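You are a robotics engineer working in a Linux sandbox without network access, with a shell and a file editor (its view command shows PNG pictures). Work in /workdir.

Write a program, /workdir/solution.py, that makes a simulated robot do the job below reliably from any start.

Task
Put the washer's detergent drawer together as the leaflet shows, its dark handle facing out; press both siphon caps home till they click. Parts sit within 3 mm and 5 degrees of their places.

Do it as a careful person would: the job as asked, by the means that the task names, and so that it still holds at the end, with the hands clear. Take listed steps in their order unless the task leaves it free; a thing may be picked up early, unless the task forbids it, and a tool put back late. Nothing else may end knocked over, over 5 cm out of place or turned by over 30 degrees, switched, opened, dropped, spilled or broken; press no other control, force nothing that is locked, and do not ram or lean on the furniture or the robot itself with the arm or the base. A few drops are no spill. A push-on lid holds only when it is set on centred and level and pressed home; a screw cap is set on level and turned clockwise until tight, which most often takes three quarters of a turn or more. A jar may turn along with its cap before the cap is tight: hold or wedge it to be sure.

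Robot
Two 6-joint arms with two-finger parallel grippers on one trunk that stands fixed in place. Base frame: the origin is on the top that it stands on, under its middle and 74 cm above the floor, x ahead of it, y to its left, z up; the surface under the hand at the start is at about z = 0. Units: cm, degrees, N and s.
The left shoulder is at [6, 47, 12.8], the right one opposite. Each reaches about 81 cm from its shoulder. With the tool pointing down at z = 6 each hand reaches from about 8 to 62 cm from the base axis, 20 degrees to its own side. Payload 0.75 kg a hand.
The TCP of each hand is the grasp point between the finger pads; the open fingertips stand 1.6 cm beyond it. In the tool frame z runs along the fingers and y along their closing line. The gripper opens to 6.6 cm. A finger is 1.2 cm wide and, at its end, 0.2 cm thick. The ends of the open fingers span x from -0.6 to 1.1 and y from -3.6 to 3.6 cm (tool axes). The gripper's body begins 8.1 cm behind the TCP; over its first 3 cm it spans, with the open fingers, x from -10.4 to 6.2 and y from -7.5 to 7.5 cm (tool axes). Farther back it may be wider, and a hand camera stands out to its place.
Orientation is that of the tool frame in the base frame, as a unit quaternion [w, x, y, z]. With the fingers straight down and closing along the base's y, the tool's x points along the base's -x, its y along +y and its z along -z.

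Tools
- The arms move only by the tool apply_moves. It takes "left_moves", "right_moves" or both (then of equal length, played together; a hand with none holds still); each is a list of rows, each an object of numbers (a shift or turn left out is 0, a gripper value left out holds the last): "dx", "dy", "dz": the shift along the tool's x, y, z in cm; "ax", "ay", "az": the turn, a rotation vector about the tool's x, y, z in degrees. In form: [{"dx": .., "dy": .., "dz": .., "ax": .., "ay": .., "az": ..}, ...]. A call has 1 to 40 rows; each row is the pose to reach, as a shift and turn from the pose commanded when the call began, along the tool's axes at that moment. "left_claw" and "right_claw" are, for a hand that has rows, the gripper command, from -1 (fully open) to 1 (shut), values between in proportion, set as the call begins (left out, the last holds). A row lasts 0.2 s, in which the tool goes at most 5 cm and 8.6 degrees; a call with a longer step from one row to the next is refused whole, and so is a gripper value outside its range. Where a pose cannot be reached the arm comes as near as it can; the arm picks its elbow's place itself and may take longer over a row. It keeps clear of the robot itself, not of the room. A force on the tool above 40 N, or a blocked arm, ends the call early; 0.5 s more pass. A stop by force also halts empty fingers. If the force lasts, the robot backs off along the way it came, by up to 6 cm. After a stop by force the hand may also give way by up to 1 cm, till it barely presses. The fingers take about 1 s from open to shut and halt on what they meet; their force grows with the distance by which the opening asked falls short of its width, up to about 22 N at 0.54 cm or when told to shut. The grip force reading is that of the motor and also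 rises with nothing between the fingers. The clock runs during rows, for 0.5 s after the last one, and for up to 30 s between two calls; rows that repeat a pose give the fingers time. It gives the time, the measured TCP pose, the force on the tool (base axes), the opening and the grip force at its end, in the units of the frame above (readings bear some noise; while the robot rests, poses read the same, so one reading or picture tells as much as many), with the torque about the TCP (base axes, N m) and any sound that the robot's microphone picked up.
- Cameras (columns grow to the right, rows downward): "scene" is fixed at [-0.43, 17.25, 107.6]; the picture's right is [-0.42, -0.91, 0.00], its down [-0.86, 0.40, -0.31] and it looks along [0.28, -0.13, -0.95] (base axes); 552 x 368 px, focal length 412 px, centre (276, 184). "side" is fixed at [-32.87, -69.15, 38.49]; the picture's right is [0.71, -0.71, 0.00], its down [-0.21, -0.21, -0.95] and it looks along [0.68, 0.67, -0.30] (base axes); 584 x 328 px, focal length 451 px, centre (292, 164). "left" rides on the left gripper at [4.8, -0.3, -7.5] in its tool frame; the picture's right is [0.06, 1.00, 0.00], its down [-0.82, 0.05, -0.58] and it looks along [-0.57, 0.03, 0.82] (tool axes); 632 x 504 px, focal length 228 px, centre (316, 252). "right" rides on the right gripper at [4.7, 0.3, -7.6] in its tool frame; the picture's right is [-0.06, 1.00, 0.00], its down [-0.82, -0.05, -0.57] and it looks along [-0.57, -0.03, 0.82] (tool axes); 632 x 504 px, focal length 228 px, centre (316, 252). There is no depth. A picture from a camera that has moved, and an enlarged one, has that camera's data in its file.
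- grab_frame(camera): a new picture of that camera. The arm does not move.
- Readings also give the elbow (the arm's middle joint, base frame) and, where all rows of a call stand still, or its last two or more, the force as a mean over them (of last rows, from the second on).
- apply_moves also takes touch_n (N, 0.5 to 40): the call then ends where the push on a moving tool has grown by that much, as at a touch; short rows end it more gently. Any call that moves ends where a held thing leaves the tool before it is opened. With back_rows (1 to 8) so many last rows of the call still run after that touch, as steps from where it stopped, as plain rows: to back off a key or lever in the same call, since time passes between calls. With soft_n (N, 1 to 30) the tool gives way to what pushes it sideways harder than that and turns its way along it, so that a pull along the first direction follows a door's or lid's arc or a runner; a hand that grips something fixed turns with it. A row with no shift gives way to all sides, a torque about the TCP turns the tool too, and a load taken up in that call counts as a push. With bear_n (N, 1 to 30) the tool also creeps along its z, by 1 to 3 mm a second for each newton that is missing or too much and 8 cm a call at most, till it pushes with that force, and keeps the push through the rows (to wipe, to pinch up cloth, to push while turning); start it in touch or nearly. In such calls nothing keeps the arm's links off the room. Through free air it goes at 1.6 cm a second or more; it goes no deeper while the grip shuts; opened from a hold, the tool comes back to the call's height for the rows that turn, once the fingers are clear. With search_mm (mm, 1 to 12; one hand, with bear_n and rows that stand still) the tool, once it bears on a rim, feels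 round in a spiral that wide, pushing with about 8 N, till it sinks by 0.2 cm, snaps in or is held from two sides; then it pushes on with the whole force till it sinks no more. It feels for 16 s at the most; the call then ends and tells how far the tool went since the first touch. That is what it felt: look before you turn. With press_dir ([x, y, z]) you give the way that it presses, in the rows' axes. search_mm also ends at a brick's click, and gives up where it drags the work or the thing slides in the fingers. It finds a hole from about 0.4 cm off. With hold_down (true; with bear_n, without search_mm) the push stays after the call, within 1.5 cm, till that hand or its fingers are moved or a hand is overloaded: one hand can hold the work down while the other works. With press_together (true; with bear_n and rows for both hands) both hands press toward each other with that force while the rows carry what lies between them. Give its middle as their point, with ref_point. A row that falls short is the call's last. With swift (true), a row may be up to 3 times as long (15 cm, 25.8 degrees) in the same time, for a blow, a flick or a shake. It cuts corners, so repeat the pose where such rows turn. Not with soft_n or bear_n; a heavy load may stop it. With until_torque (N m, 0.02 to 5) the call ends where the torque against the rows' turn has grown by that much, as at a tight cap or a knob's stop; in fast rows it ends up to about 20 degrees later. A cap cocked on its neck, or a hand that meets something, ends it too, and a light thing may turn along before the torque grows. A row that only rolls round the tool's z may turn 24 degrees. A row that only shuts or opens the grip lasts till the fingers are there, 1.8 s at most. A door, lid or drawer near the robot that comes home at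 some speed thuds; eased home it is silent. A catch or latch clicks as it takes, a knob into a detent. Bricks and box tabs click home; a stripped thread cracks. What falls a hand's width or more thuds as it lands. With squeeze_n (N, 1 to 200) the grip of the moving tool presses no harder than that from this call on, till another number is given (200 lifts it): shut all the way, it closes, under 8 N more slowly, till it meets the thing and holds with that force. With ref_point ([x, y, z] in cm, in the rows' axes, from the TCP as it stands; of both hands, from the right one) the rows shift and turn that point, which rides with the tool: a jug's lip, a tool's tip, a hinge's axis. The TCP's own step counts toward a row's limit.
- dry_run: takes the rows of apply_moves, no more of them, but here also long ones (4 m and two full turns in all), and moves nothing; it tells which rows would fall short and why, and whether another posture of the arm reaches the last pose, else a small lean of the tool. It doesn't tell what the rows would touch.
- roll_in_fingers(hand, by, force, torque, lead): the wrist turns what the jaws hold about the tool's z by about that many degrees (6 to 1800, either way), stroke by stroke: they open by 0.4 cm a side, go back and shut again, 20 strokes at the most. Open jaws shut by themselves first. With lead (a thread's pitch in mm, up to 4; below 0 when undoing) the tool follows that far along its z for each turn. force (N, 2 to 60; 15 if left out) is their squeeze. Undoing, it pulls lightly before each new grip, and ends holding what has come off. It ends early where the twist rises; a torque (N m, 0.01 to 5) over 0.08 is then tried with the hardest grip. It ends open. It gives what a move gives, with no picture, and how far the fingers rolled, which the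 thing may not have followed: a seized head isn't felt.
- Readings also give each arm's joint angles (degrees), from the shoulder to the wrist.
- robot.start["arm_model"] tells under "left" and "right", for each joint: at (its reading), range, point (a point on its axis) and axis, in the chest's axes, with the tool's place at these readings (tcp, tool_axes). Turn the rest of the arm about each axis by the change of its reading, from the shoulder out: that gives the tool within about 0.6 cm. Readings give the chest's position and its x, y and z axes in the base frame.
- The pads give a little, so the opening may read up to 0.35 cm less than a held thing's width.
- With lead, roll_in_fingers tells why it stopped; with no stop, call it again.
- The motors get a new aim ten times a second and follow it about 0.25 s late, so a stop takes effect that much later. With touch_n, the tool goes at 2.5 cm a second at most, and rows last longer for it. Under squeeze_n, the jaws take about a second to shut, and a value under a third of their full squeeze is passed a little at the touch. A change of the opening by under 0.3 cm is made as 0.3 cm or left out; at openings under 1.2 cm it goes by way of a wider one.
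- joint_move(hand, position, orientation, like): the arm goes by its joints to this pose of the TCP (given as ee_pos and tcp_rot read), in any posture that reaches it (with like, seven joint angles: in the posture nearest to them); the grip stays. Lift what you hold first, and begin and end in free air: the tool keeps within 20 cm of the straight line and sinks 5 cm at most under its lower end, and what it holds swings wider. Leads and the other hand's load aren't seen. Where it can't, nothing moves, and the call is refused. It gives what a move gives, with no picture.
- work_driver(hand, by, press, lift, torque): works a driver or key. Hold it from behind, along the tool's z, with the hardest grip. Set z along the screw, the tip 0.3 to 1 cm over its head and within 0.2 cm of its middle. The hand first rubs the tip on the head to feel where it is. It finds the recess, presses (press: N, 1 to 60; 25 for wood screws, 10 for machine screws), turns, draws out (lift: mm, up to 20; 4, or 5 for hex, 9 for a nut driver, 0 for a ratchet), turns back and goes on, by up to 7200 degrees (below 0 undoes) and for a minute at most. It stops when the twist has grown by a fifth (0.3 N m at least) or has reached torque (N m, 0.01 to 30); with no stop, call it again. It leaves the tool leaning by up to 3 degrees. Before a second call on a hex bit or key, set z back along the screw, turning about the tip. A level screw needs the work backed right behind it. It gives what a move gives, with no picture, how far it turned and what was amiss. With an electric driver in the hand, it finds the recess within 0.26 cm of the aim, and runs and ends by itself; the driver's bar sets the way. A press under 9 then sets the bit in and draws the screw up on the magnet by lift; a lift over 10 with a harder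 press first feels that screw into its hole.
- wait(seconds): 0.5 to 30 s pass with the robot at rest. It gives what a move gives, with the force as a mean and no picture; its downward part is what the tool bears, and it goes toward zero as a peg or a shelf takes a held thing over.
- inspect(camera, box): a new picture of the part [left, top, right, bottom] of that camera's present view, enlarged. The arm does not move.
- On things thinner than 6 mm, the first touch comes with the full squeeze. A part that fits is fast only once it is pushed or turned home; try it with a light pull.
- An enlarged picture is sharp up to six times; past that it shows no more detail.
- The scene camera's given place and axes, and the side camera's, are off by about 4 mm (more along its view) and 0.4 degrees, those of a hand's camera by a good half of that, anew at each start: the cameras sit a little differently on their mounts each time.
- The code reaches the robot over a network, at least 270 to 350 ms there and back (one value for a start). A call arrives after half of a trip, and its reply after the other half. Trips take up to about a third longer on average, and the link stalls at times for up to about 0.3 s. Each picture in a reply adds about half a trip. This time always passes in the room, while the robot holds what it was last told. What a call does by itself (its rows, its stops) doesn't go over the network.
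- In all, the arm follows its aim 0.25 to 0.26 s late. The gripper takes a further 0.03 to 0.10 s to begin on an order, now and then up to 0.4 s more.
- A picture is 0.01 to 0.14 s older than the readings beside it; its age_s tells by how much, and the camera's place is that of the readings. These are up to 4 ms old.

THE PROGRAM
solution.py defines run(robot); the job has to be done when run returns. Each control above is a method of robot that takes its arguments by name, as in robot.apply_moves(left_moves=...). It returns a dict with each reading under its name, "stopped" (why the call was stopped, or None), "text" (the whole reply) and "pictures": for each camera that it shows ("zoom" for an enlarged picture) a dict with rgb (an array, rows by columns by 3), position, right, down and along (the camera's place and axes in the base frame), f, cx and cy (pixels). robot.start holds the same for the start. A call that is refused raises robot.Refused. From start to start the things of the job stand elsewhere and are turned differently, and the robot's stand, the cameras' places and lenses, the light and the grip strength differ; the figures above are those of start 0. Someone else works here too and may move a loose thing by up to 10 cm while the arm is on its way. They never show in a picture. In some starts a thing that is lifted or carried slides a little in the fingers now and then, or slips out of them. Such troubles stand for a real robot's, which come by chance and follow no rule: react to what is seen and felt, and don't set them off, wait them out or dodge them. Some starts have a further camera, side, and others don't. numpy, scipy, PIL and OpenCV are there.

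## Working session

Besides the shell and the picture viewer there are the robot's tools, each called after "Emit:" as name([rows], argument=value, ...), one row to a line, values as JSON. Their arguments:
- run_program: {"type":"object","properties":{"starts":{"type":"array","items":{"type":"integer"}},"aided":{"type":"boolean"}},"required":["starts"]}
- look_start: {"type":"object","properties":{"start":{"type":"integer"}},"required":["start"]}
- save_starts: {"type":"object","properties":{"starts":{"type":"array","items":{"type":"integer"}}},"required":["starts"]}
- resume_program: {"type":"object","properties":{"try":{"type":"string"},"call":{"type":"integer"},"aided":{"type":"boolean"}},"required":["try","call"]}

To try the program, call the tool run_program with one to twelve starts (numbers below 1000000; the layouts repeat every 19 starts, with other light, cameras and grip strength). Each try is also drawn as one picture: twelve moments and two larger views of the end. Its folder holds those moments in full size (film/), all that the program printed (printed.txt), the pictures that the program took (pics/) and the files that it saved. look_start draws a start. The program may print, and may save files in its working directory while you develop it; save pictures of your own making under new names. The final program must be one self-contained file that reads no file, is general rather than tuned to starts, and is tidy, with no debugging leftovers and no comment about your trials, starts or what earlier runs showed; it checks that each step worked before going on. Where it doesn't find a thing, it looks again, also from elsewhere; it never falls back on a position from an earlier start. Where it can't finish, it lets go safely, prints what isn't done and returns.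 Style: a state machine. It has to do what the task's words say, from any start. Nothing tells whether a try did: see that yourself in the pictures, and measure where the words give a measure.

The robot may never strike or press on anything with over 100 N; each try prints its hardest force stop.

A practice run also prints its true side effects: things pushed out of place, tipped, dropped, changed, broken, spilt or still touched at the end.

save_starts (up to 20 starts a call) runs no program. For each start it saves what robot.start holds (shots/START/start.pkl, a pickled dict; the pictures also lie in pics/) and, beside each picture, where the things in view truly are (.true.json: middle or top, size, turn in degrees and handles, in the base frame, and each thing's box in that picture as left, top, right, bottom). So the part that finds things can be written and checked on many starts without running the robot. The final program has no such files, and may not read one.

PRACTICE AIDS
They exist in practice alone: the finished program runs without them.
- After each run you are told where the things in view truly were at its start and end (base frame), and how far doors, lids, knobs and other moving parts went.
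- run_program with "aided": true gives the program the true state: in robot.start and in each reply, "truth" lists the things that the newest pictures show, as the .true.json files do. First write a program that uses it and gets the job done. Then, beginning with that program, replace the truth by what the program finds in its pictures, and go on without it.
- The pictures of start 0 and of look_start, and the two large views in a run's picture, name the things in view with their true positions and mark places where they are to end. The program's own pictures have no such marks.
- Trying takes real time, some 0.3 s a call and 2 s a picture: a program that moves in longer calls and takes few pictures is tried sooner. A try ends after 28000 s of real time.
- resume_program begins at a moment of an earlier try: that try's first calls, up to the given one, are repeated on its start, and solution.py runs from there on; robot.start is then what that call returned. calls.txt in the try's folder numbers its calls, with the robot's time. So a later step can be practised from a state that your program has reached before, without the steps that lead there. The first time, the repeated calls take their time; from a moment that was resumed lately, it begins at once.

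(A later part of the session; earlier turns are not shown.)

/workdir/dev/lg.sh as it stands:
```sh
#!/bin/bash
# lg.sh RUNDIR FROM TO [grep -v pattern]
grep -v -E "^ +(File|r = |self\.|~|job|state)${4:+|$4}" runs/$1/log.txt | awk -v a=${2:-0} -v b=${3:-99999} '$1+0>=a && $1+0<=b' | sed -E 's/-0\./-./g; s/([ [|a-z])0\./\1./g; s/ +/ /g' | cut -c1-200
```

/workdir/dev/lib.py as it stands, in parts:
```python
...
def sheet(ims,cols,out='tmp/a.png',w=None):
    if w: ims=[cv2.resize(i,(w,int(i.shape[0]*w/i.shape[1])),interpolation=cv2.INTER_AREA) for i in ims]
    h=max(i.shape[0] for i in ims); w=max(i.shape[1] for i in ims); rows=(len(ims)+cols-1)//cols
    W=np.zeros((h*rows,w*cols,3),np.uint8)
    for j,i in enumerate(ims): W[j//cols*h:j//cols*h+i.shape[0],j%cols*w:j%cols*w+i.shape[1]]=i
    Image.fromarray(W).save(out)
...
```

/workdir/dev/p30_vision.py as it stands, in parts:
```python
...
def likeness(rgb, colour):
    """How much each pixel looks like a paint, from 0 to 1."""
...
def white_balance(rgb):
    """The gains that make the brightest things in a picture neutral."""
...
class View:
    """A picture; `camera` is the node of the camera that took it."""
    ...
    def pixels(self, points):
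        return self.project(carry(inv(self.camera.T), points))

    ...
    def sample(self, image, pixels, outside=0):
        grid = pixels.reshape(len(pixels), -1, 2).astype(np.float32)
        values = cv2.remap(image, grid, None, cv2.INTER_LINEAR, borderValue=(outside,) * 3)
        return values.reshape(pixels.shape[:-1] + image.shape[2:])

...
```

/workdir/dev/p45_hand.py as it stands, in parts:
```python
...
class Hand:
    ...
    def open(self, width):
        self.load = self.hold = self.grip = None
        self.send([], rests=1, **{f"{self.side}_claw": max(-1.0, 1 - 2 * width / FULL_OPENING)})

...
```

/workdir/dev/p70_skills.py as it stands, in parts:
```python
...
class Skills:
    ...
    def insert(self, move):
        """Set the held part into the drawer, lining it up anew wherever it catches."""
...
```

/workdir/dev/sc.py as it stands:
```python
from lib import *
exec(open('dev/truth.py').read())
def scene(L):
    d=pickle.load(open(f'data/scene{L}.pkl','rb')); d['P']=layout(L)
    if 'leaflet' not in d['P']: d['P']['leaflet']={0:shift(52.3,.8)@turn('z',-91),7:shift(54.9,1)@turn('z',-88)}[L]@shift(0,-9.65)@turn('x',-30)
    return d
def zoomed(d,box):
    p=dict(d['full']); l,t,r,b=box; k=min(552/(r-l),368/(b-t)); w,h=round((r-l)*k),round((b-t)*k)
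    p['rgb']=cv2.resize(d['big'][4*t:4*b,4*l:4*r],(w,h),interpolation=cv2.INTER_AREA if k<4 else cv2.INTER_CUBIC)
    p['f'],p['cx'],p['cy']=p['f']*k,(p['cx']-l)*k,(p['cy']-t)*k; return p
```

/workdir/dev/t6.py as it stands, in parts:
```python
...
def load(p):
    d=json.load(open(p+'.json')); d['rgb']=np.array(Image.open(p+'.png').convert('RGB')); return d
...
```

```bash
cd /workdir; bash dev/lg.sh 021_start5 0 330 'confirm|learn' | head -120
```

```text
 43 121 look blue cap [ 48.3 -23.1 62.1] drift [-.06 -.00 .00|-.1 -.1 -.0] 28:r bl.83
 43 121 examine blue cap [ 48.3 -23.1 62.1] 
 43 121 TAKE park blue cap right cost 4.2 lean 0>0
 46 129 look blue cap [ 48.4 -23.2 62.1] drift [-.00 .02 .01|-.0 -.0 -.0] 29:r bl.96
 48 131 look blue cap [ 48.4 -23.2 62.1] drift [-.01 .03 .03|-.0 -.0 -.0] 30:r bl.96
 51 137 take opening 2.00 slip [.09 .00 .12|.0 .3 .0] 
 63 164 TAKE seat blue cap right cost 2.5 lean 43>47
 66 172 look blue cap [ 49.4 -23. -81.3] drift [-.02 .04 .01|-.0 .0 -.0] 34:r bl.90
 68 174 look blue cap [ 49.4 -22.9 -81.3] drift [.03 .04 .09|-.0 .1 -.0] 35:r bl.73
 71 181 take opening 2.00 slip [.00 .00 .01|.0 .1 .0] 
 73 192 at [-.63 -.29 7.57|3.4 .7 1.4] [-4. -3. .]
 74 193 at [.01 -.00 5.95|.4 -.3 .1] [ . -1. 2.]
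 78 200 observe [.16 -.04 5.64|-.0 -.2 .1] grip [-.02 -.02 .05|.1 .3 -.1] dr [ 37.4 2.8 -95.8] 36:r dr.98 bl.86 | 37:l dr.97 bl.86
 79 202 at [-.28 .07 5.78|.9 .8 .1] [2. 1. 1.]
 80 205 at [-.07 -.11 3.73|.0 -.2 .4] [-. -1. 2.]
 82 205 observe [-.02 -.07 3.67|.1 -.7 .2] grip [-.00 -.02 -.01|.1 -.1 -.1] dr [ 37.4 2.9 -95.8] 38:r dr.97 bl.81 | 39:l dr.97 bl.84
 83 208 at [-.12 -.19 3.65|-.1 -.5 .1] [ . -1. -2.]
 84 210 at [.07 -.21 3.28|-.0 -.1 .5] [1. 1. 2.]
 85 211 at [.03 -.25 3.59|-.3 -.3 .1] [ . -1. -4.]
 86 214 at [.05 -.11 3.51|.0 -.0 .0] [-. -1. 1.]
 87 215 at [-.27 -.34 3.95|-.3 -.2 .3] [-1. -1. -4.]
 88 218 at [-.02 .13 3.83|.2 .2 .4] [1. 1. 1.]
 89 219 at [-.12 -.26 3.73|-.3 -.2 .1] [ . . -4.]
 90 222 at [.04 -.06 3.59|-.2 .0 -.1] [ . -1. 2.]
 91 223 at [.03 .01 3.46|.0 .3 -.1] [. 1. 2.]
 92 225 at [.08 .01 3.01|-.1 .1 -.2] [-1. -2. 2.]
 93 226 at [-.03 -.02 2.96|-.2 .3 -.3] [-1. -. 3.]
 94 228 at [.05 .01 2.44|-.2 .2 -.3] [. 1. 2.]
 96 228 observe [.02 -.04 2.48|-.3 .5 -.2] grip [-.01 -.01 .03|.1 .1 -.2] dr [ 37.4 2.8 -95.9] 40:r dr.97 bl.87 | 41:l dr.97 bl.88
 97 231 at [-.03 .01 1.53|-.2 .5 -.1] [1. 1. 2.]
 98 233 at [-.01 -.00 1.06|-.2 .4 -.1] [1. 1. 3.]
 99 234 at [-.04 -.01 .86|-.3 .5 -.3] [1. 1. 1.]
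 101 234 observe [-.02 -.07 .86|-1.2 1.1 -.3] grip [-.04 .04 .07|.7 .9 -.9] dr [ 37.4 2.9 -95.8] 42:r dr.96 bl.73 | 43:l dr.97 bl.87
 106 241 observe [-.03 -.13 .08|-.1 .6 -.0] grip dr [ 37.5 2.9 -95.8] 44:r dr.97 bl.83 | 45:l dr.97 bl.82
 110 257 look drawer [ 37.4 2.9 -95.7] drift [-.00 -.00 .07|.2 -.1 -.0] 46:l dr.93
 112 259 reply apply_moves {'heard': 'snap'} None
 118 274 press True 
 124 290 look green cap [ 45.9 -12.4 113.6] drift [.11 -.07 -.12|.0 .0 .0] 50:r gr.75
 124 290 examine green cap [ 45.9 -12.4 113.6] 
 124 290 TAKE park green cap right cost 4.4 lean 0>0
 127 298 look green cap [ 45.8 -12.2 113.8] drift [.04 .01 .08|-.0 .0 .0] 51:r gr.91
 129 300 look green cap [ 45.8 -12.2 113.7] drift [.04 .00 .06|-.0 -.0 .0] 52:r gr.96
 132 306 take opening 2.00 slip [.05 .00 .04|.0 -.2 .0] 
 145 335 TAKE seat green cap right cost 2.5 lean 43>47
 148 343 look green cap [ 49.2 -33.1 -96.5] drift [-.03 -.06 -.05|.0 -.1 .0] 56:r gr.87
 150 346 look green cap [ 49.3 -33.1 -96.5] drift [-.00 -.06 -.02|.0 -.1 .0] 57:r gr.86
 153 352 take opening 1.98 slip [.05 .00 -.10|.0 -.2 .0] 
 155 363 at [.37 -.08 9.77|3.2 2.2 -.0] [-4. -4. -1.]
 156 364 at [.12 -.01 6.03|.3 -.6 .5] [-4. -4. -.]
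 160 373 observe [-.22 -.17 6.27|-4.3 2.5 1.6] grip [-.07 .00 .11|-3.3 -3.7 -2.4] dr [ 37.5 2.7 -95.8] 58:r dr.78 gr.45 | 59:l dr.81 gr.85
 161 377 at [-.35 -.09 4.60|-.1 .3 .5] [ 6. 4. -2.]
 162 379 at [-.01 .11 3.71|.3 .1 .2] [. 1. 1.]
 164 379 observe [.27 .41 3.44|3.2 -2.7 .4] grip [-.04 -.02 .01|-1.5 -.4 .1] dr [ 37.4 2.6 -95.7] 60:r dr.71 gr.43 | 61:l dr.82 gr.91
 165 383 at [-.19 -.39 4.03|.3 -.5 .7] [ . . -3.]
 166 385 at [-.07 -.02 3.45|-.2 .2 -.1] [1. . 2.]
 167 387 at [-.10 -.21 3.92|.1 -.2 .2] [ . . -3.]
 168 389 at [.05 .14 3.47|.3 -.0 .1] [1. 1. 1.]
 169 390 at [-.09 -.16 4.11|-.1 -.1 .3] [ 1. . -3.]
 170 393 at [-.02 .10 3.47|-.1 .2 -.3] [-1. . 2.]
 171 394 at [-.11 -.12 3.92|.2 -.3 .0] [ . . -2.]
 172 397 at [-.05 -.01 3.51|.0 .1 .1] [1. . 2.]
 173 398 at [-.02 .00 3.08|-.0 .0 -.1] [ . -. 2.]
 174 400 at [-.08 .02 2.98|-.1 .2 -.2] [-1. . 4.]
 175 402 at [-.19 .08 2.94|.0 .4 -.1] [-. -. 5.]
 176 403 at [-.03 .04 2.11|-.1 .1 -.2] [ 1. -. 3.]
 178 403 observe [.14 -.05 2.08|.1 -.3 -.1] grip [-.06 -.03 .06|-1.5 .1 .4] dr [ 37.6 2.6 -95.5] 62:r dr.72 gr.26 | 63:l dr.81 gr.91
 179 408 at [.11 -.12 1.17|.2 .1 -.3] [. . 2.]
 180 409 at [.13 -.11 1.00|.2 .0 -.3] [1. 1. 1.]
 182 409 observe [.13 -.09 1.00|.1 -.3 -.1] grip [-.06 -.03 .07|-1.7 .5 .4] dr [ 37.5 2.6 -95.6] 64:r dr.74 gr.29 | 65:l dr.78 gr.88
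 187 416 observe [.04 -.00 .02|.1 .2 -.1] grip dr [ 37.6 2.6 -95.6] 66:r dr.73 gr.65 | 67:l dr.82 gr.79
 191 433 look drawer [ 37.6 2.7 -95.6] drift [.06 .01 .11|.0 .1 -.0] 68:r dr.88
 194 438 reply apply_moves {'heard': 'snap'} None
 197 446 press True 
 201 453 TAKE seat right divider left cost .2 lean 12>12
 204 461 look right divider [ 38.6 19.5 170.2] drift [.01 .03 -.01|-.0 .0 -.0] 72:l ri.80
 206 464 look right divider [ 38.6 19.5 170.4] drift [.03 .04 .04|-.0 .1 -.0] 73:l ri.78
 209 470 take opening .21 slip [.02 .00 .08|.0 -.2 .0] 
 211 478 at [-.03 -.17 6.81|.4 -.3 -.2] [. 2. 1.]
 215 486 observe [-.10 -.03 6.41|2.4 .1 -.2] grip [.09 .07 -.01|1.6 -.4 -.3] dr [ 37.6 2.9 -95.6] 74:l dr.96 ri.52 | 75:r dr.83 ri.90
 216 490 at [-.63 -.68 5.44|-.6 .5 -1.3] [ 4. -9. 1.]
 217 492 at [-.02 .06 4.59|.2 -.0 .2] [ . -2. 3.]
 219 492 observe [-.03 .10 4.57|.5 -.0 .1] grip [.07 .07 -.02|1.8 -.4 -.4] dr [ 37.6 2.9 -95.7] 76:l dr.97 ri.54 | 77:r dr.78 ri.87
 220 495 at [.08 .19 4.91|.1 .2 -.3] [ 2. -2. -2.]
 221 497 at [.01 -.09 4.31|-.0 -.1 .3] [-. -1. 3.]
 222 498 at [-.02 .08 5.05|-.2 .3 -.3] [ 1. -2. -3.]
 223 501 at [-.10 .03 4.16|.0 .1 .2] [-1. 2. 1.]
 224 502 at [.20 .02 5.01|-.1 .1 -.7] [-1. 1. -3.]
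 225 505 at [.05 -.06 4.36|.2 .1 -.4] [ . -1. 2.]
 226 506 at [.08 -.10 4.11|.2 .1 -.4] [ 1. -1. 2.]
 227 508 at [.09 -.12 3.77|.1 -.1 -.5] [ 1. -3. 5.]
 228 510 at [.13 -.12 3.68|.2 -.3 -.3] [. . 4.]
 229 511 at [.11 -.08 3.45|.2 -.3 -.4] [ 1. -2. 5.]
 231 511 observe [.32 -.09 3.49|.2 -2.9 -.9] grip [.01 .06 .01|1.7 2.1 -.9] dr [ 37.6 2.9 -95.8] 78:l dr.96 ri.51 | 79:r dr.78 ri.93
 232 514 at [.14 -.04 6.01|-.8 -.1 -.3] [-2. 3. -2.]
 233 516 at [.07 .01 4.68|-.3 .0 .2] [ 2. -1. 2.]
 235 516 observe [.09 .03 4.68|-.2 -.4 .7] grip [.02 .07 .01|1.7 2.5 -.3] dr [ 37.6 2.9 -95.7] 80:l dr.97 ri.53 | 81:r dr.78 ri.88
 236 519 at [.07 -.02 5.38|-.6 .3 -.7] [-1. 2. -3.]
 237 522 at [.08 -.07 4.44|-.1 -.2 .0] [ 1. -2. 3.]
 238 523 at [-.11 -.02 4.99|-.1 .3 -.5] [ 2. -. -2.]
 239 526 at [.02 .01 4.29|.0 .1 -.1] [ 2. -2. 2.]
 240 527 at [.03 .00 3.96|.2 .1 -.1] [-1. 1. 1.]
 241 529 at [.04 -.02 3.63|.2 .0 -.1] [ 2. -2. 2.]
 242 530 at [.02 .03 3.38|.2 .0 -.1] [ 1. -2. 2.]
 244 530 observe [.05 .00 3.39|-.1 -.0 -.0] grip [.02 .05 .02|1.5 2.6 -.3] dr [ 37.6 3. -95.8] 82:l dr.96 ri.53 | 83:r dr.78 ri.90
 245 534 at [-.00 .05 2.27|.2 .1 -.1] [-2. 4. -1.]
 246 536 at [.01 -.01 1.73|.1 -.0 -.1] [ 1. -2. 2.]
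 247 538 at [.01 -.05 .80|.1 -.0 -.1] [1. . 3.]
 248 540 at [-.05 -.06 -.02|-.1 -.0 -.1] [ 1. -2. 3.]
 249 541 at [-.05 -.06 -.06|-.1 -.0 -.1] [-1. 2. 3.]
 250 542 at [-.05 -.09 -.07|-.1 -.0 -.1] [-. 2. 10.]
 251 544 at [.01 -.11 -.07|-.1 -.1 -.2] [-1. 2. 9.]
 253 544 observe [.01 -.28 .01|-2.9 -.4 -1.4] grip [.03 .05 .05|-1.3 2.7 -1.0] dr [ 37.6 2.9 -95.6] 84:l dr.74 ri.52 | 85:r dr.72 ri.82
 258 552 observe [.05 -.38 .01|-3.8 -.2 -1.3] grip dr [ 37.6 3. -95.7] 86:l dr.82 ri.64 | 87:r dr.78 ri.81
 263 566 TAKE seat left divider left cost .1 lean 0>0
 266 574 look left divider [ 40.1 28.4 170.3] drift [.00 -.01 -.03|.0 -.0 .0] 91:l le.75
 268 576 look left divider [ 40.1 28.5 170.2] drift [.01 -.02 .01|.0 .0 .0] 92:l le.81
 273 586 take opening .21 slip [-.06 .00 -.08|.0 .1 .0] 
 275 595 at [.15 -.01 6.95|.2 -.4 .3] [-6. 7. -3.]
 279 602 observe [.17 -.19 6.12|-.4 .2 .1] grip [-.01 -.02 -.84|-.6 -.4 -.0] dr [ 37.6 2.8 -95.5] 93:l dr.93 le.65 | 94:r dr.80 le.87
 280 605 at [.16 -.04 5.44|-.4 .2 -.6] [ 6. -7. 1.]
```

```bash
cd /workdir; for f in t31 t32 t33 t12; do echo "--- $f"; cat dev/$f.py; done; sed -n 40,80p dev/lib.py; cat dev/t17.py
```

```text
--- t31
from rec import *
w=rworld('021_start2',91); h=w.hands[0]; part=w.parts[3]; rng=np.random.default_rng(0)
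set_joints(w,h,joints_for('left',pose((26,47,27))@tool_down(0)))
m=plan_move(w,part,rng); print(m.cost,m.purpose,h.calibration.offsets[:6])
h.load,h.grip=part,m.grip.T; w.link.reply['left_opening']=0.2
q0=h.calibration.readings_for(shift(z=3.5)@m.start@m.grip.T); set_joints(w,h,q0); q1=h.calibration.readings_for(shift(z=7)@m.end@m.grip.T)
room=w.room(beside=h); print(q0,q1)
for t in np.linspace(0,1,11): print('%.1f'%room.clearance(h.calibration.links(q0+t*(q1-q0)),0.2,h.load_balls()),end=' ')
for s in range(4): print(plan_route(h,room,q1,np.random.default_rng(s)))
--- t32
from lib import *
from scipy.optimize import minimize
runs=[r for r in sorted(glob.glob('runs/021*/arm.pkl')) if 'start0' not in r and 'start1/' not in r]
S=[]
for r in runs:
    A=pickle.load(open(r,'rb'))
    for sd in ('left','right'):
        B=[a for a in A if a[1]==sd]; rows=[]
        for p,a in zip(B,B[1:]):
            learned=not np.array_equal(p[5],a[5])
            rows.append(np.r_[a[4],a[4]-p[4],a[2]-a[4],a[2]-p[2],a[6],a[4]-a[3],np.array_equal(a[3],p[3])])
        rows=np.array(rows); L=np.array([a[5] for a in B]); learned=(np.abs(np.diff(L,axis=0)).sum((1,2))>0)[1:]
        S.append(rows[:-1][learned])
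pickle.dump(S,open('tmp/S.pkl','wb')); print([len(s) for s in S])
def kern(a,sa,b,sb,p):
    d=cdist(a,b,'sqeuclidean')
    return (p[0]**2+p[1]**2*np.outer(sa,sb))*np.exp(-d/2/p[4]**2)+(p[2]**2)*np.exp(-d/2/p[5]**2)
for j in range(6):
    def run(p,show=False):
        p=np.exp(p); E=[];nll=0;W=[]
        for s in S:
            s=s[(np.abs(s[:,6+j])>0.15)&(s[:,6+j]*s[:,18+j]>0)]; sg=np.sign(s[:,6+j]); x=s[:,:6]*LEVERS; y=s[:,12+j]-sg*Hand.SLACK[j]
            Lc=np.linalg.cholesky(kern(x,sg,x,sg,p)+p[3]**2*np.eye(len(s))); z=np.linalg.solve(Lc,y); nll+=np.log(1+z**2/4).sum()*2.5+np.log(np.diag(Lc)).sum()
            e=z*np.diag(Lc); fw=(s[:,24]>=7)&(s[:,24]<=9)&(s[:,31]==0); E+=list(e[fw]); W+=list(s[fw,25+j])
        if show: print(j,p.round(2),len(E),'gp %.2f %.2f'%tuple(np.percentile(np.abs(E),(68,95))),'was %.2f %.2f'%tuple(np.percentile(np.abs(W),(68,95))))
        return nll
    r=minimize(run,np.log([.6,.2,.2,.15,50,10]),method='Nelder-Mead',options=dict(maxfev=250)); run(r.x,True); run(np.log([.8,.15,.12,.13,45,8]),True)
--- t33
from lib import *
ims=[]
for run in ('021_start7','021_start5'):
    K=pickle.load(open(f'runs/{run}/views.pkl','rb')); R={'left':[],'right':[]}; F=[p for p in sorted(glob.glob(f'runs/{run}/pics/*.json')) if '/000_' not in p]
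    for n,k in K.items():
        if k['name']=='scene': continue
        i=int(k['name']=='right'); T=told_pose(json.load(open(F[n-1]))); q=k['q'][i]; tool=chain(k['name'],q)[3]
        R[k['name']].append(np.r_[(inv(tool)@T)[:3,3],tool[2,1],k['loads'][i] is not None,k['loads'][1-i] is not None,q,n])
    for s,r in R.items():
        r=np.array(r); c=[(255,0,0) if a else (0,0,255) if b else (0,180,0) for a,b in r[:,4:6]]
        ims+=[scatter(r[:,k],r[:,1],c,f'{run} {s} y vs {nm}') for k,nm in ((3,'grav'),(11,'spin'),(12,'n'))]+[scatter(r[:,11],r[:,0],c,'x vs spin')]
sheet(ims,4)
--- t12
from lib import *
exec(open('dev/truth.py').read())
class R: pass
class W:
    def room(s,*skip):
        g=[(np.eye(4),FURNITURE)]+[(t.T,t.shape.boxes) for t in s.things if t not in skip and t.T is not None]
        if s.lf.T is not None: x=s.lf.T[0,3]+19; g.append((np.eye(4),[block(x,x+20,-99,99,-9,150)]))
        return Room(g)
for i in eval(sys.argv[1]):
    r=R(); r.start=pickle.load(open(f'shots/{i}/start.pkl','rb')); link=Link(r); w=W(); w.hands=[Hand(link,s) for s in SIDE]
    P=layout(i); w.parts=make_parts(); w.drawer,w.lf,ho=make_drawer(),make_leaflet(),make_holder(); w.things=w.parts+[w.drawer,w.lf,ho]
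    for t in w.things: t.T=P.get(t.name)
    rng=np.random.default_rng(0); s=''; t0=time.time()
    for p in w.parts:
        s+=' |'
        for k in range(4):
            m=plan_move(w,p,rng)
            if m is None: s+=' NONE'; break
            s+=f" {m.hand.side[0]}{angle_between((m.start@m.grip.T)[:3,2],-UP):.0f}:{m.cost:.1f}"
            if m.purpose=='shove': s+='(shove %.1f %.0f)'%(np.linalg.norm(carry(m.end,m.thing.shape.middle)-m.thing.middle()),gap(m.start,m.end)[1])
            elif m.thing is not p: s+='(%s)'%m.thing.name
            m.thing.T=m.end
            for o in w.parts:
                if o.seated: o.T=w.drawer.T@o.seat
            if m.purpose=='seat': break
        p.T=w.drawer.T@p.seat; p.seated=True
    print(i,s,'%.1fs'%(time.time()-t0))
    P=np.array(o,float)+a[None,:,None]*np.array(ea)+b[:,None,None]*np.array(eb)
    u=view.pixels(carry(T,P)).astype(np.float32)
    im=cv2.remap(view.rgb,u,None,cv2.INTER_CUBIC).clip(0,255)
    im=(im*min(4,245/np.percentile(im.max(2),99.5))).clip(0,255).astype(np.uint8)
    ov=im.copy()
    for x in np.arange(np.ceil(ra[0]/grid)*grid,ra[1],grid):
        c=int(round((x-ra[0])*k)); cv2.line(ov,(c,0),(c,im.shape[0]),(255,0,0),1); cv2.putText(im,f'{x:g}',(c+2,im.shape[0]-5),0,0.45,(255,0,255),1)
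    for y in np.arange(np.ceil(rb[0]/grid)*grid,rb[1],grid):
        c=int(round((rb[1]-y)*k)); cv2.line(ov,(0,c),(im.shape[1],c),(255,0,0),1); cv2.putText(im,f'{y:g}',(2,c-2),0,0.45,(255,0,255),1)
    im=cv2.addWeighted(im,.7,ov,.3,0)
    cv2.putText(im,text,(40,20),0,0.6,(0,255,255),2)
    return im
def tri(obs,T):
    A=np.zeros((3,3));b=np.zeros(3)
    for v,u in obs:
        d=unit(v.rays(u)); P=np.eye(3)-np.outer(d,d); A+=P; b+=P@v.camera.T[:3,3]
    X=np.linalg.solve(A,b); return carry(inv(T),X),[np.round(v.pixels(X)-u,1).tolist() for v,u in obs]
def scatter(x,y,cols,title='',W=460,H=280,r=2):
    im=np.full((H,W,3),255,np.uint8); x0,x1,y0,y1=np.min(x),np.max(x),*np.percentile(y,(0.5,99.5))
    f=lambda a,b:(int(35+(a-x0)/(x1-x0+1e-9)*(W-45)),int(H-20-(b-y0)/(y1-y0+1e-9)*(H-40)))
    st=lambda d:min((s for s in (.1,.2,.5,1,2,5,10,20,50) if d/s<8),default=100)
    for b in np.arange(np.ceil(y0/st(y1-y0)),y1/st(y1-y0))*st(y1-y0): cv2.line(im,f(x0,b),f(x1,b),(210,210,210)); cv2.putText(im,'%.1f'%b,(0,f(x0,b)[1]),0,.4,(0,0,0))
    for a in np.arange(np.ceil(x0/st(x1-x0)),x1/st(x1-x0))*st(x1-x0): cv2.line(im,f(a,y0),f(a,y1),(210,210,210)); cv2.putText(im,'%g'%round(a,2),(f(a,y0)[0],H-5),0,.4,(0,0,0))
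    for a,b,c in zip(x,y,cols): cv2.circle(im,f(a,b),r,c,-1)
    cv2.putText(im,title,(40,14),0,.5,(0,0,0)); return im
from sc import *
class Fake:
    def __init__(s,d,L):
        s.d=d; s.n=0; s.start=dict(d['reply']); st=pickle.load(open(f'shots/{L}/start.pkl','rb'))
        s.start['pictures']=dict(st['pictures'],scene=d['full'])
    def grab_frame(s,camera): s.n+=1; return dict(s.start,pictures={'scene':s.d['full']})
    def inspect(s,camera,box): s.n+=1; return dict(s.start,pictures={'zoom':zoomed(s.d,box)})
_bf=best_fit
def best_fit(pairs,*a):
    q=_bf(pairs,*a); Q.append('%s%.2f'%(pairs[0][1].name[:2],q[0]))
    if q[0]<0.72 or (L==0 and 'dr' in Q[-1]): ims.append(draw(pairs[0][0],[Edges(*pairs[0],a[2]).search(4)],1,f'{L} {Q[-1]}'))
    return q
import lib; lib.best_fit=best_fit
ims=[]
for L in eval(sys.argv[1]):
    d=scene(L); P=d['P']; t0=time.time(); r=Fake(d,L); w=World(r); Q=[]; miss=w.survey(); s=''
    for t in w.known(w.holder):
        names=[n for n in P if 'divider' in n] if 'divider' in t.name else [t.name]
        e=min(np.linalg.norm(carry(P[n],t.shape.middle)-t.middle()) for n in names); a=place_of(t,t.T)[2]-place_of(t,P[names[0]])[2]; a=wrap(a) if t.name in('drawer','leaflet') else wrap(2*a)/2
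        if e>2 or abs(a)>2 : s+=' %s %.1f %.0f'%(t.name,e,a)
    print(L,' '.join(Q).replace('0.','.'),[m.name for m in miss],s,r.n,'%.0fs'%(time.time()-t0))
sheet(ims[:12],4,w=470)
```

```bash
cd /workdir; ls shots | tr '\n' ' '; cat dev/truth.py; python - <<'E'
import sys; sys.path.insert(0,'dev')
from lib import *
ims=[]
for L in range(19):
    st=pickle.load(open(f'shots/{L}/start.pkl','rb')); v=View(st['pictures']['left']); 
    x0=st['left_ee_pos'][0]
    ys=np.arange(50,84,0.1); xs=x0+np.arange(-12,10,0.1)
    P=np.stack(np.broadcast_arrays(xs[:,None],ys[None],0.0),-1)
    im=v.sample(v.rgb,v.pixels(P)).clip(0,255).astype(np.uint8).copy()
    g=likeness(v.sample(v.soft*white_balance(v.rgb),v.pixels(P)),'grey')[20:120].mean(0)
    for i,a in enumerate(g): cv2.circle(im,(i,int(215-60*a)),1,(255,0,0),-1)
    cv2.putText(im,'%d y%.0f %.1f'%(L,st['left_ee_pos'][1],ys[np.argmax(g>0.6)]),(3,15),0,.5,(255,255,0),1); ims.append(im)
sheet(ims,5)
E
```

```text
0 1 10 11 12 13 14 15 16 17 18 2 3 4 5 6 7 8 9 def truth_poses(things):
    """name -> pose in my frames (upright/resting only)"""
    out={}; k=0
    for t in things:
        n=t['name']; c=t['centre']; Z=shift(c[0],c[1],0)@turn('z',t['yaw']); z0=t['foot_top_z'][0]
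        if 'body' in n: out['drawer']=Z@shift(0,1.05)
        elif 'divider' in n: out[('right','left')[k]+' divider']=Z@turn('z',90)@shift(z=z0); k+=1
        elif 'gate' in n: out['gate']=Z@turn('z',90)@shift(z=z0)
        elif 'holder' in n: out['holder']=Z@turn('z',90)
        elif 'insert' in n: out[n]=Z@shift(z=z0)
        elif 'fascia' in n: out['fascia']=Z@shift(0,.2,z0)
        elif 'cap' in n: out[n.split()[0]+' cap']=Z@shift(-2.8,0,1.05)@turn('y',90) if t['foot_top_z'][1]-z0<3 else Z@shift(z=z0)
        elif 'leaflet' in n: out['leaflet']=Z@shift(0,-9.65)@turn('x',-30)
    return out
def layout(i):
    ts=[]
    for f in sorted(glob.glob(f'shots/{i}/pics/*.true.json'),key=lambda f:'scene' not in f):
        for t in json.load(open(f))['things']:
            if not any(t['name']==u['name'] and t['centre']==u['centre'] for u in ts): ts.append(t)
    return truth_poses(ts)
```

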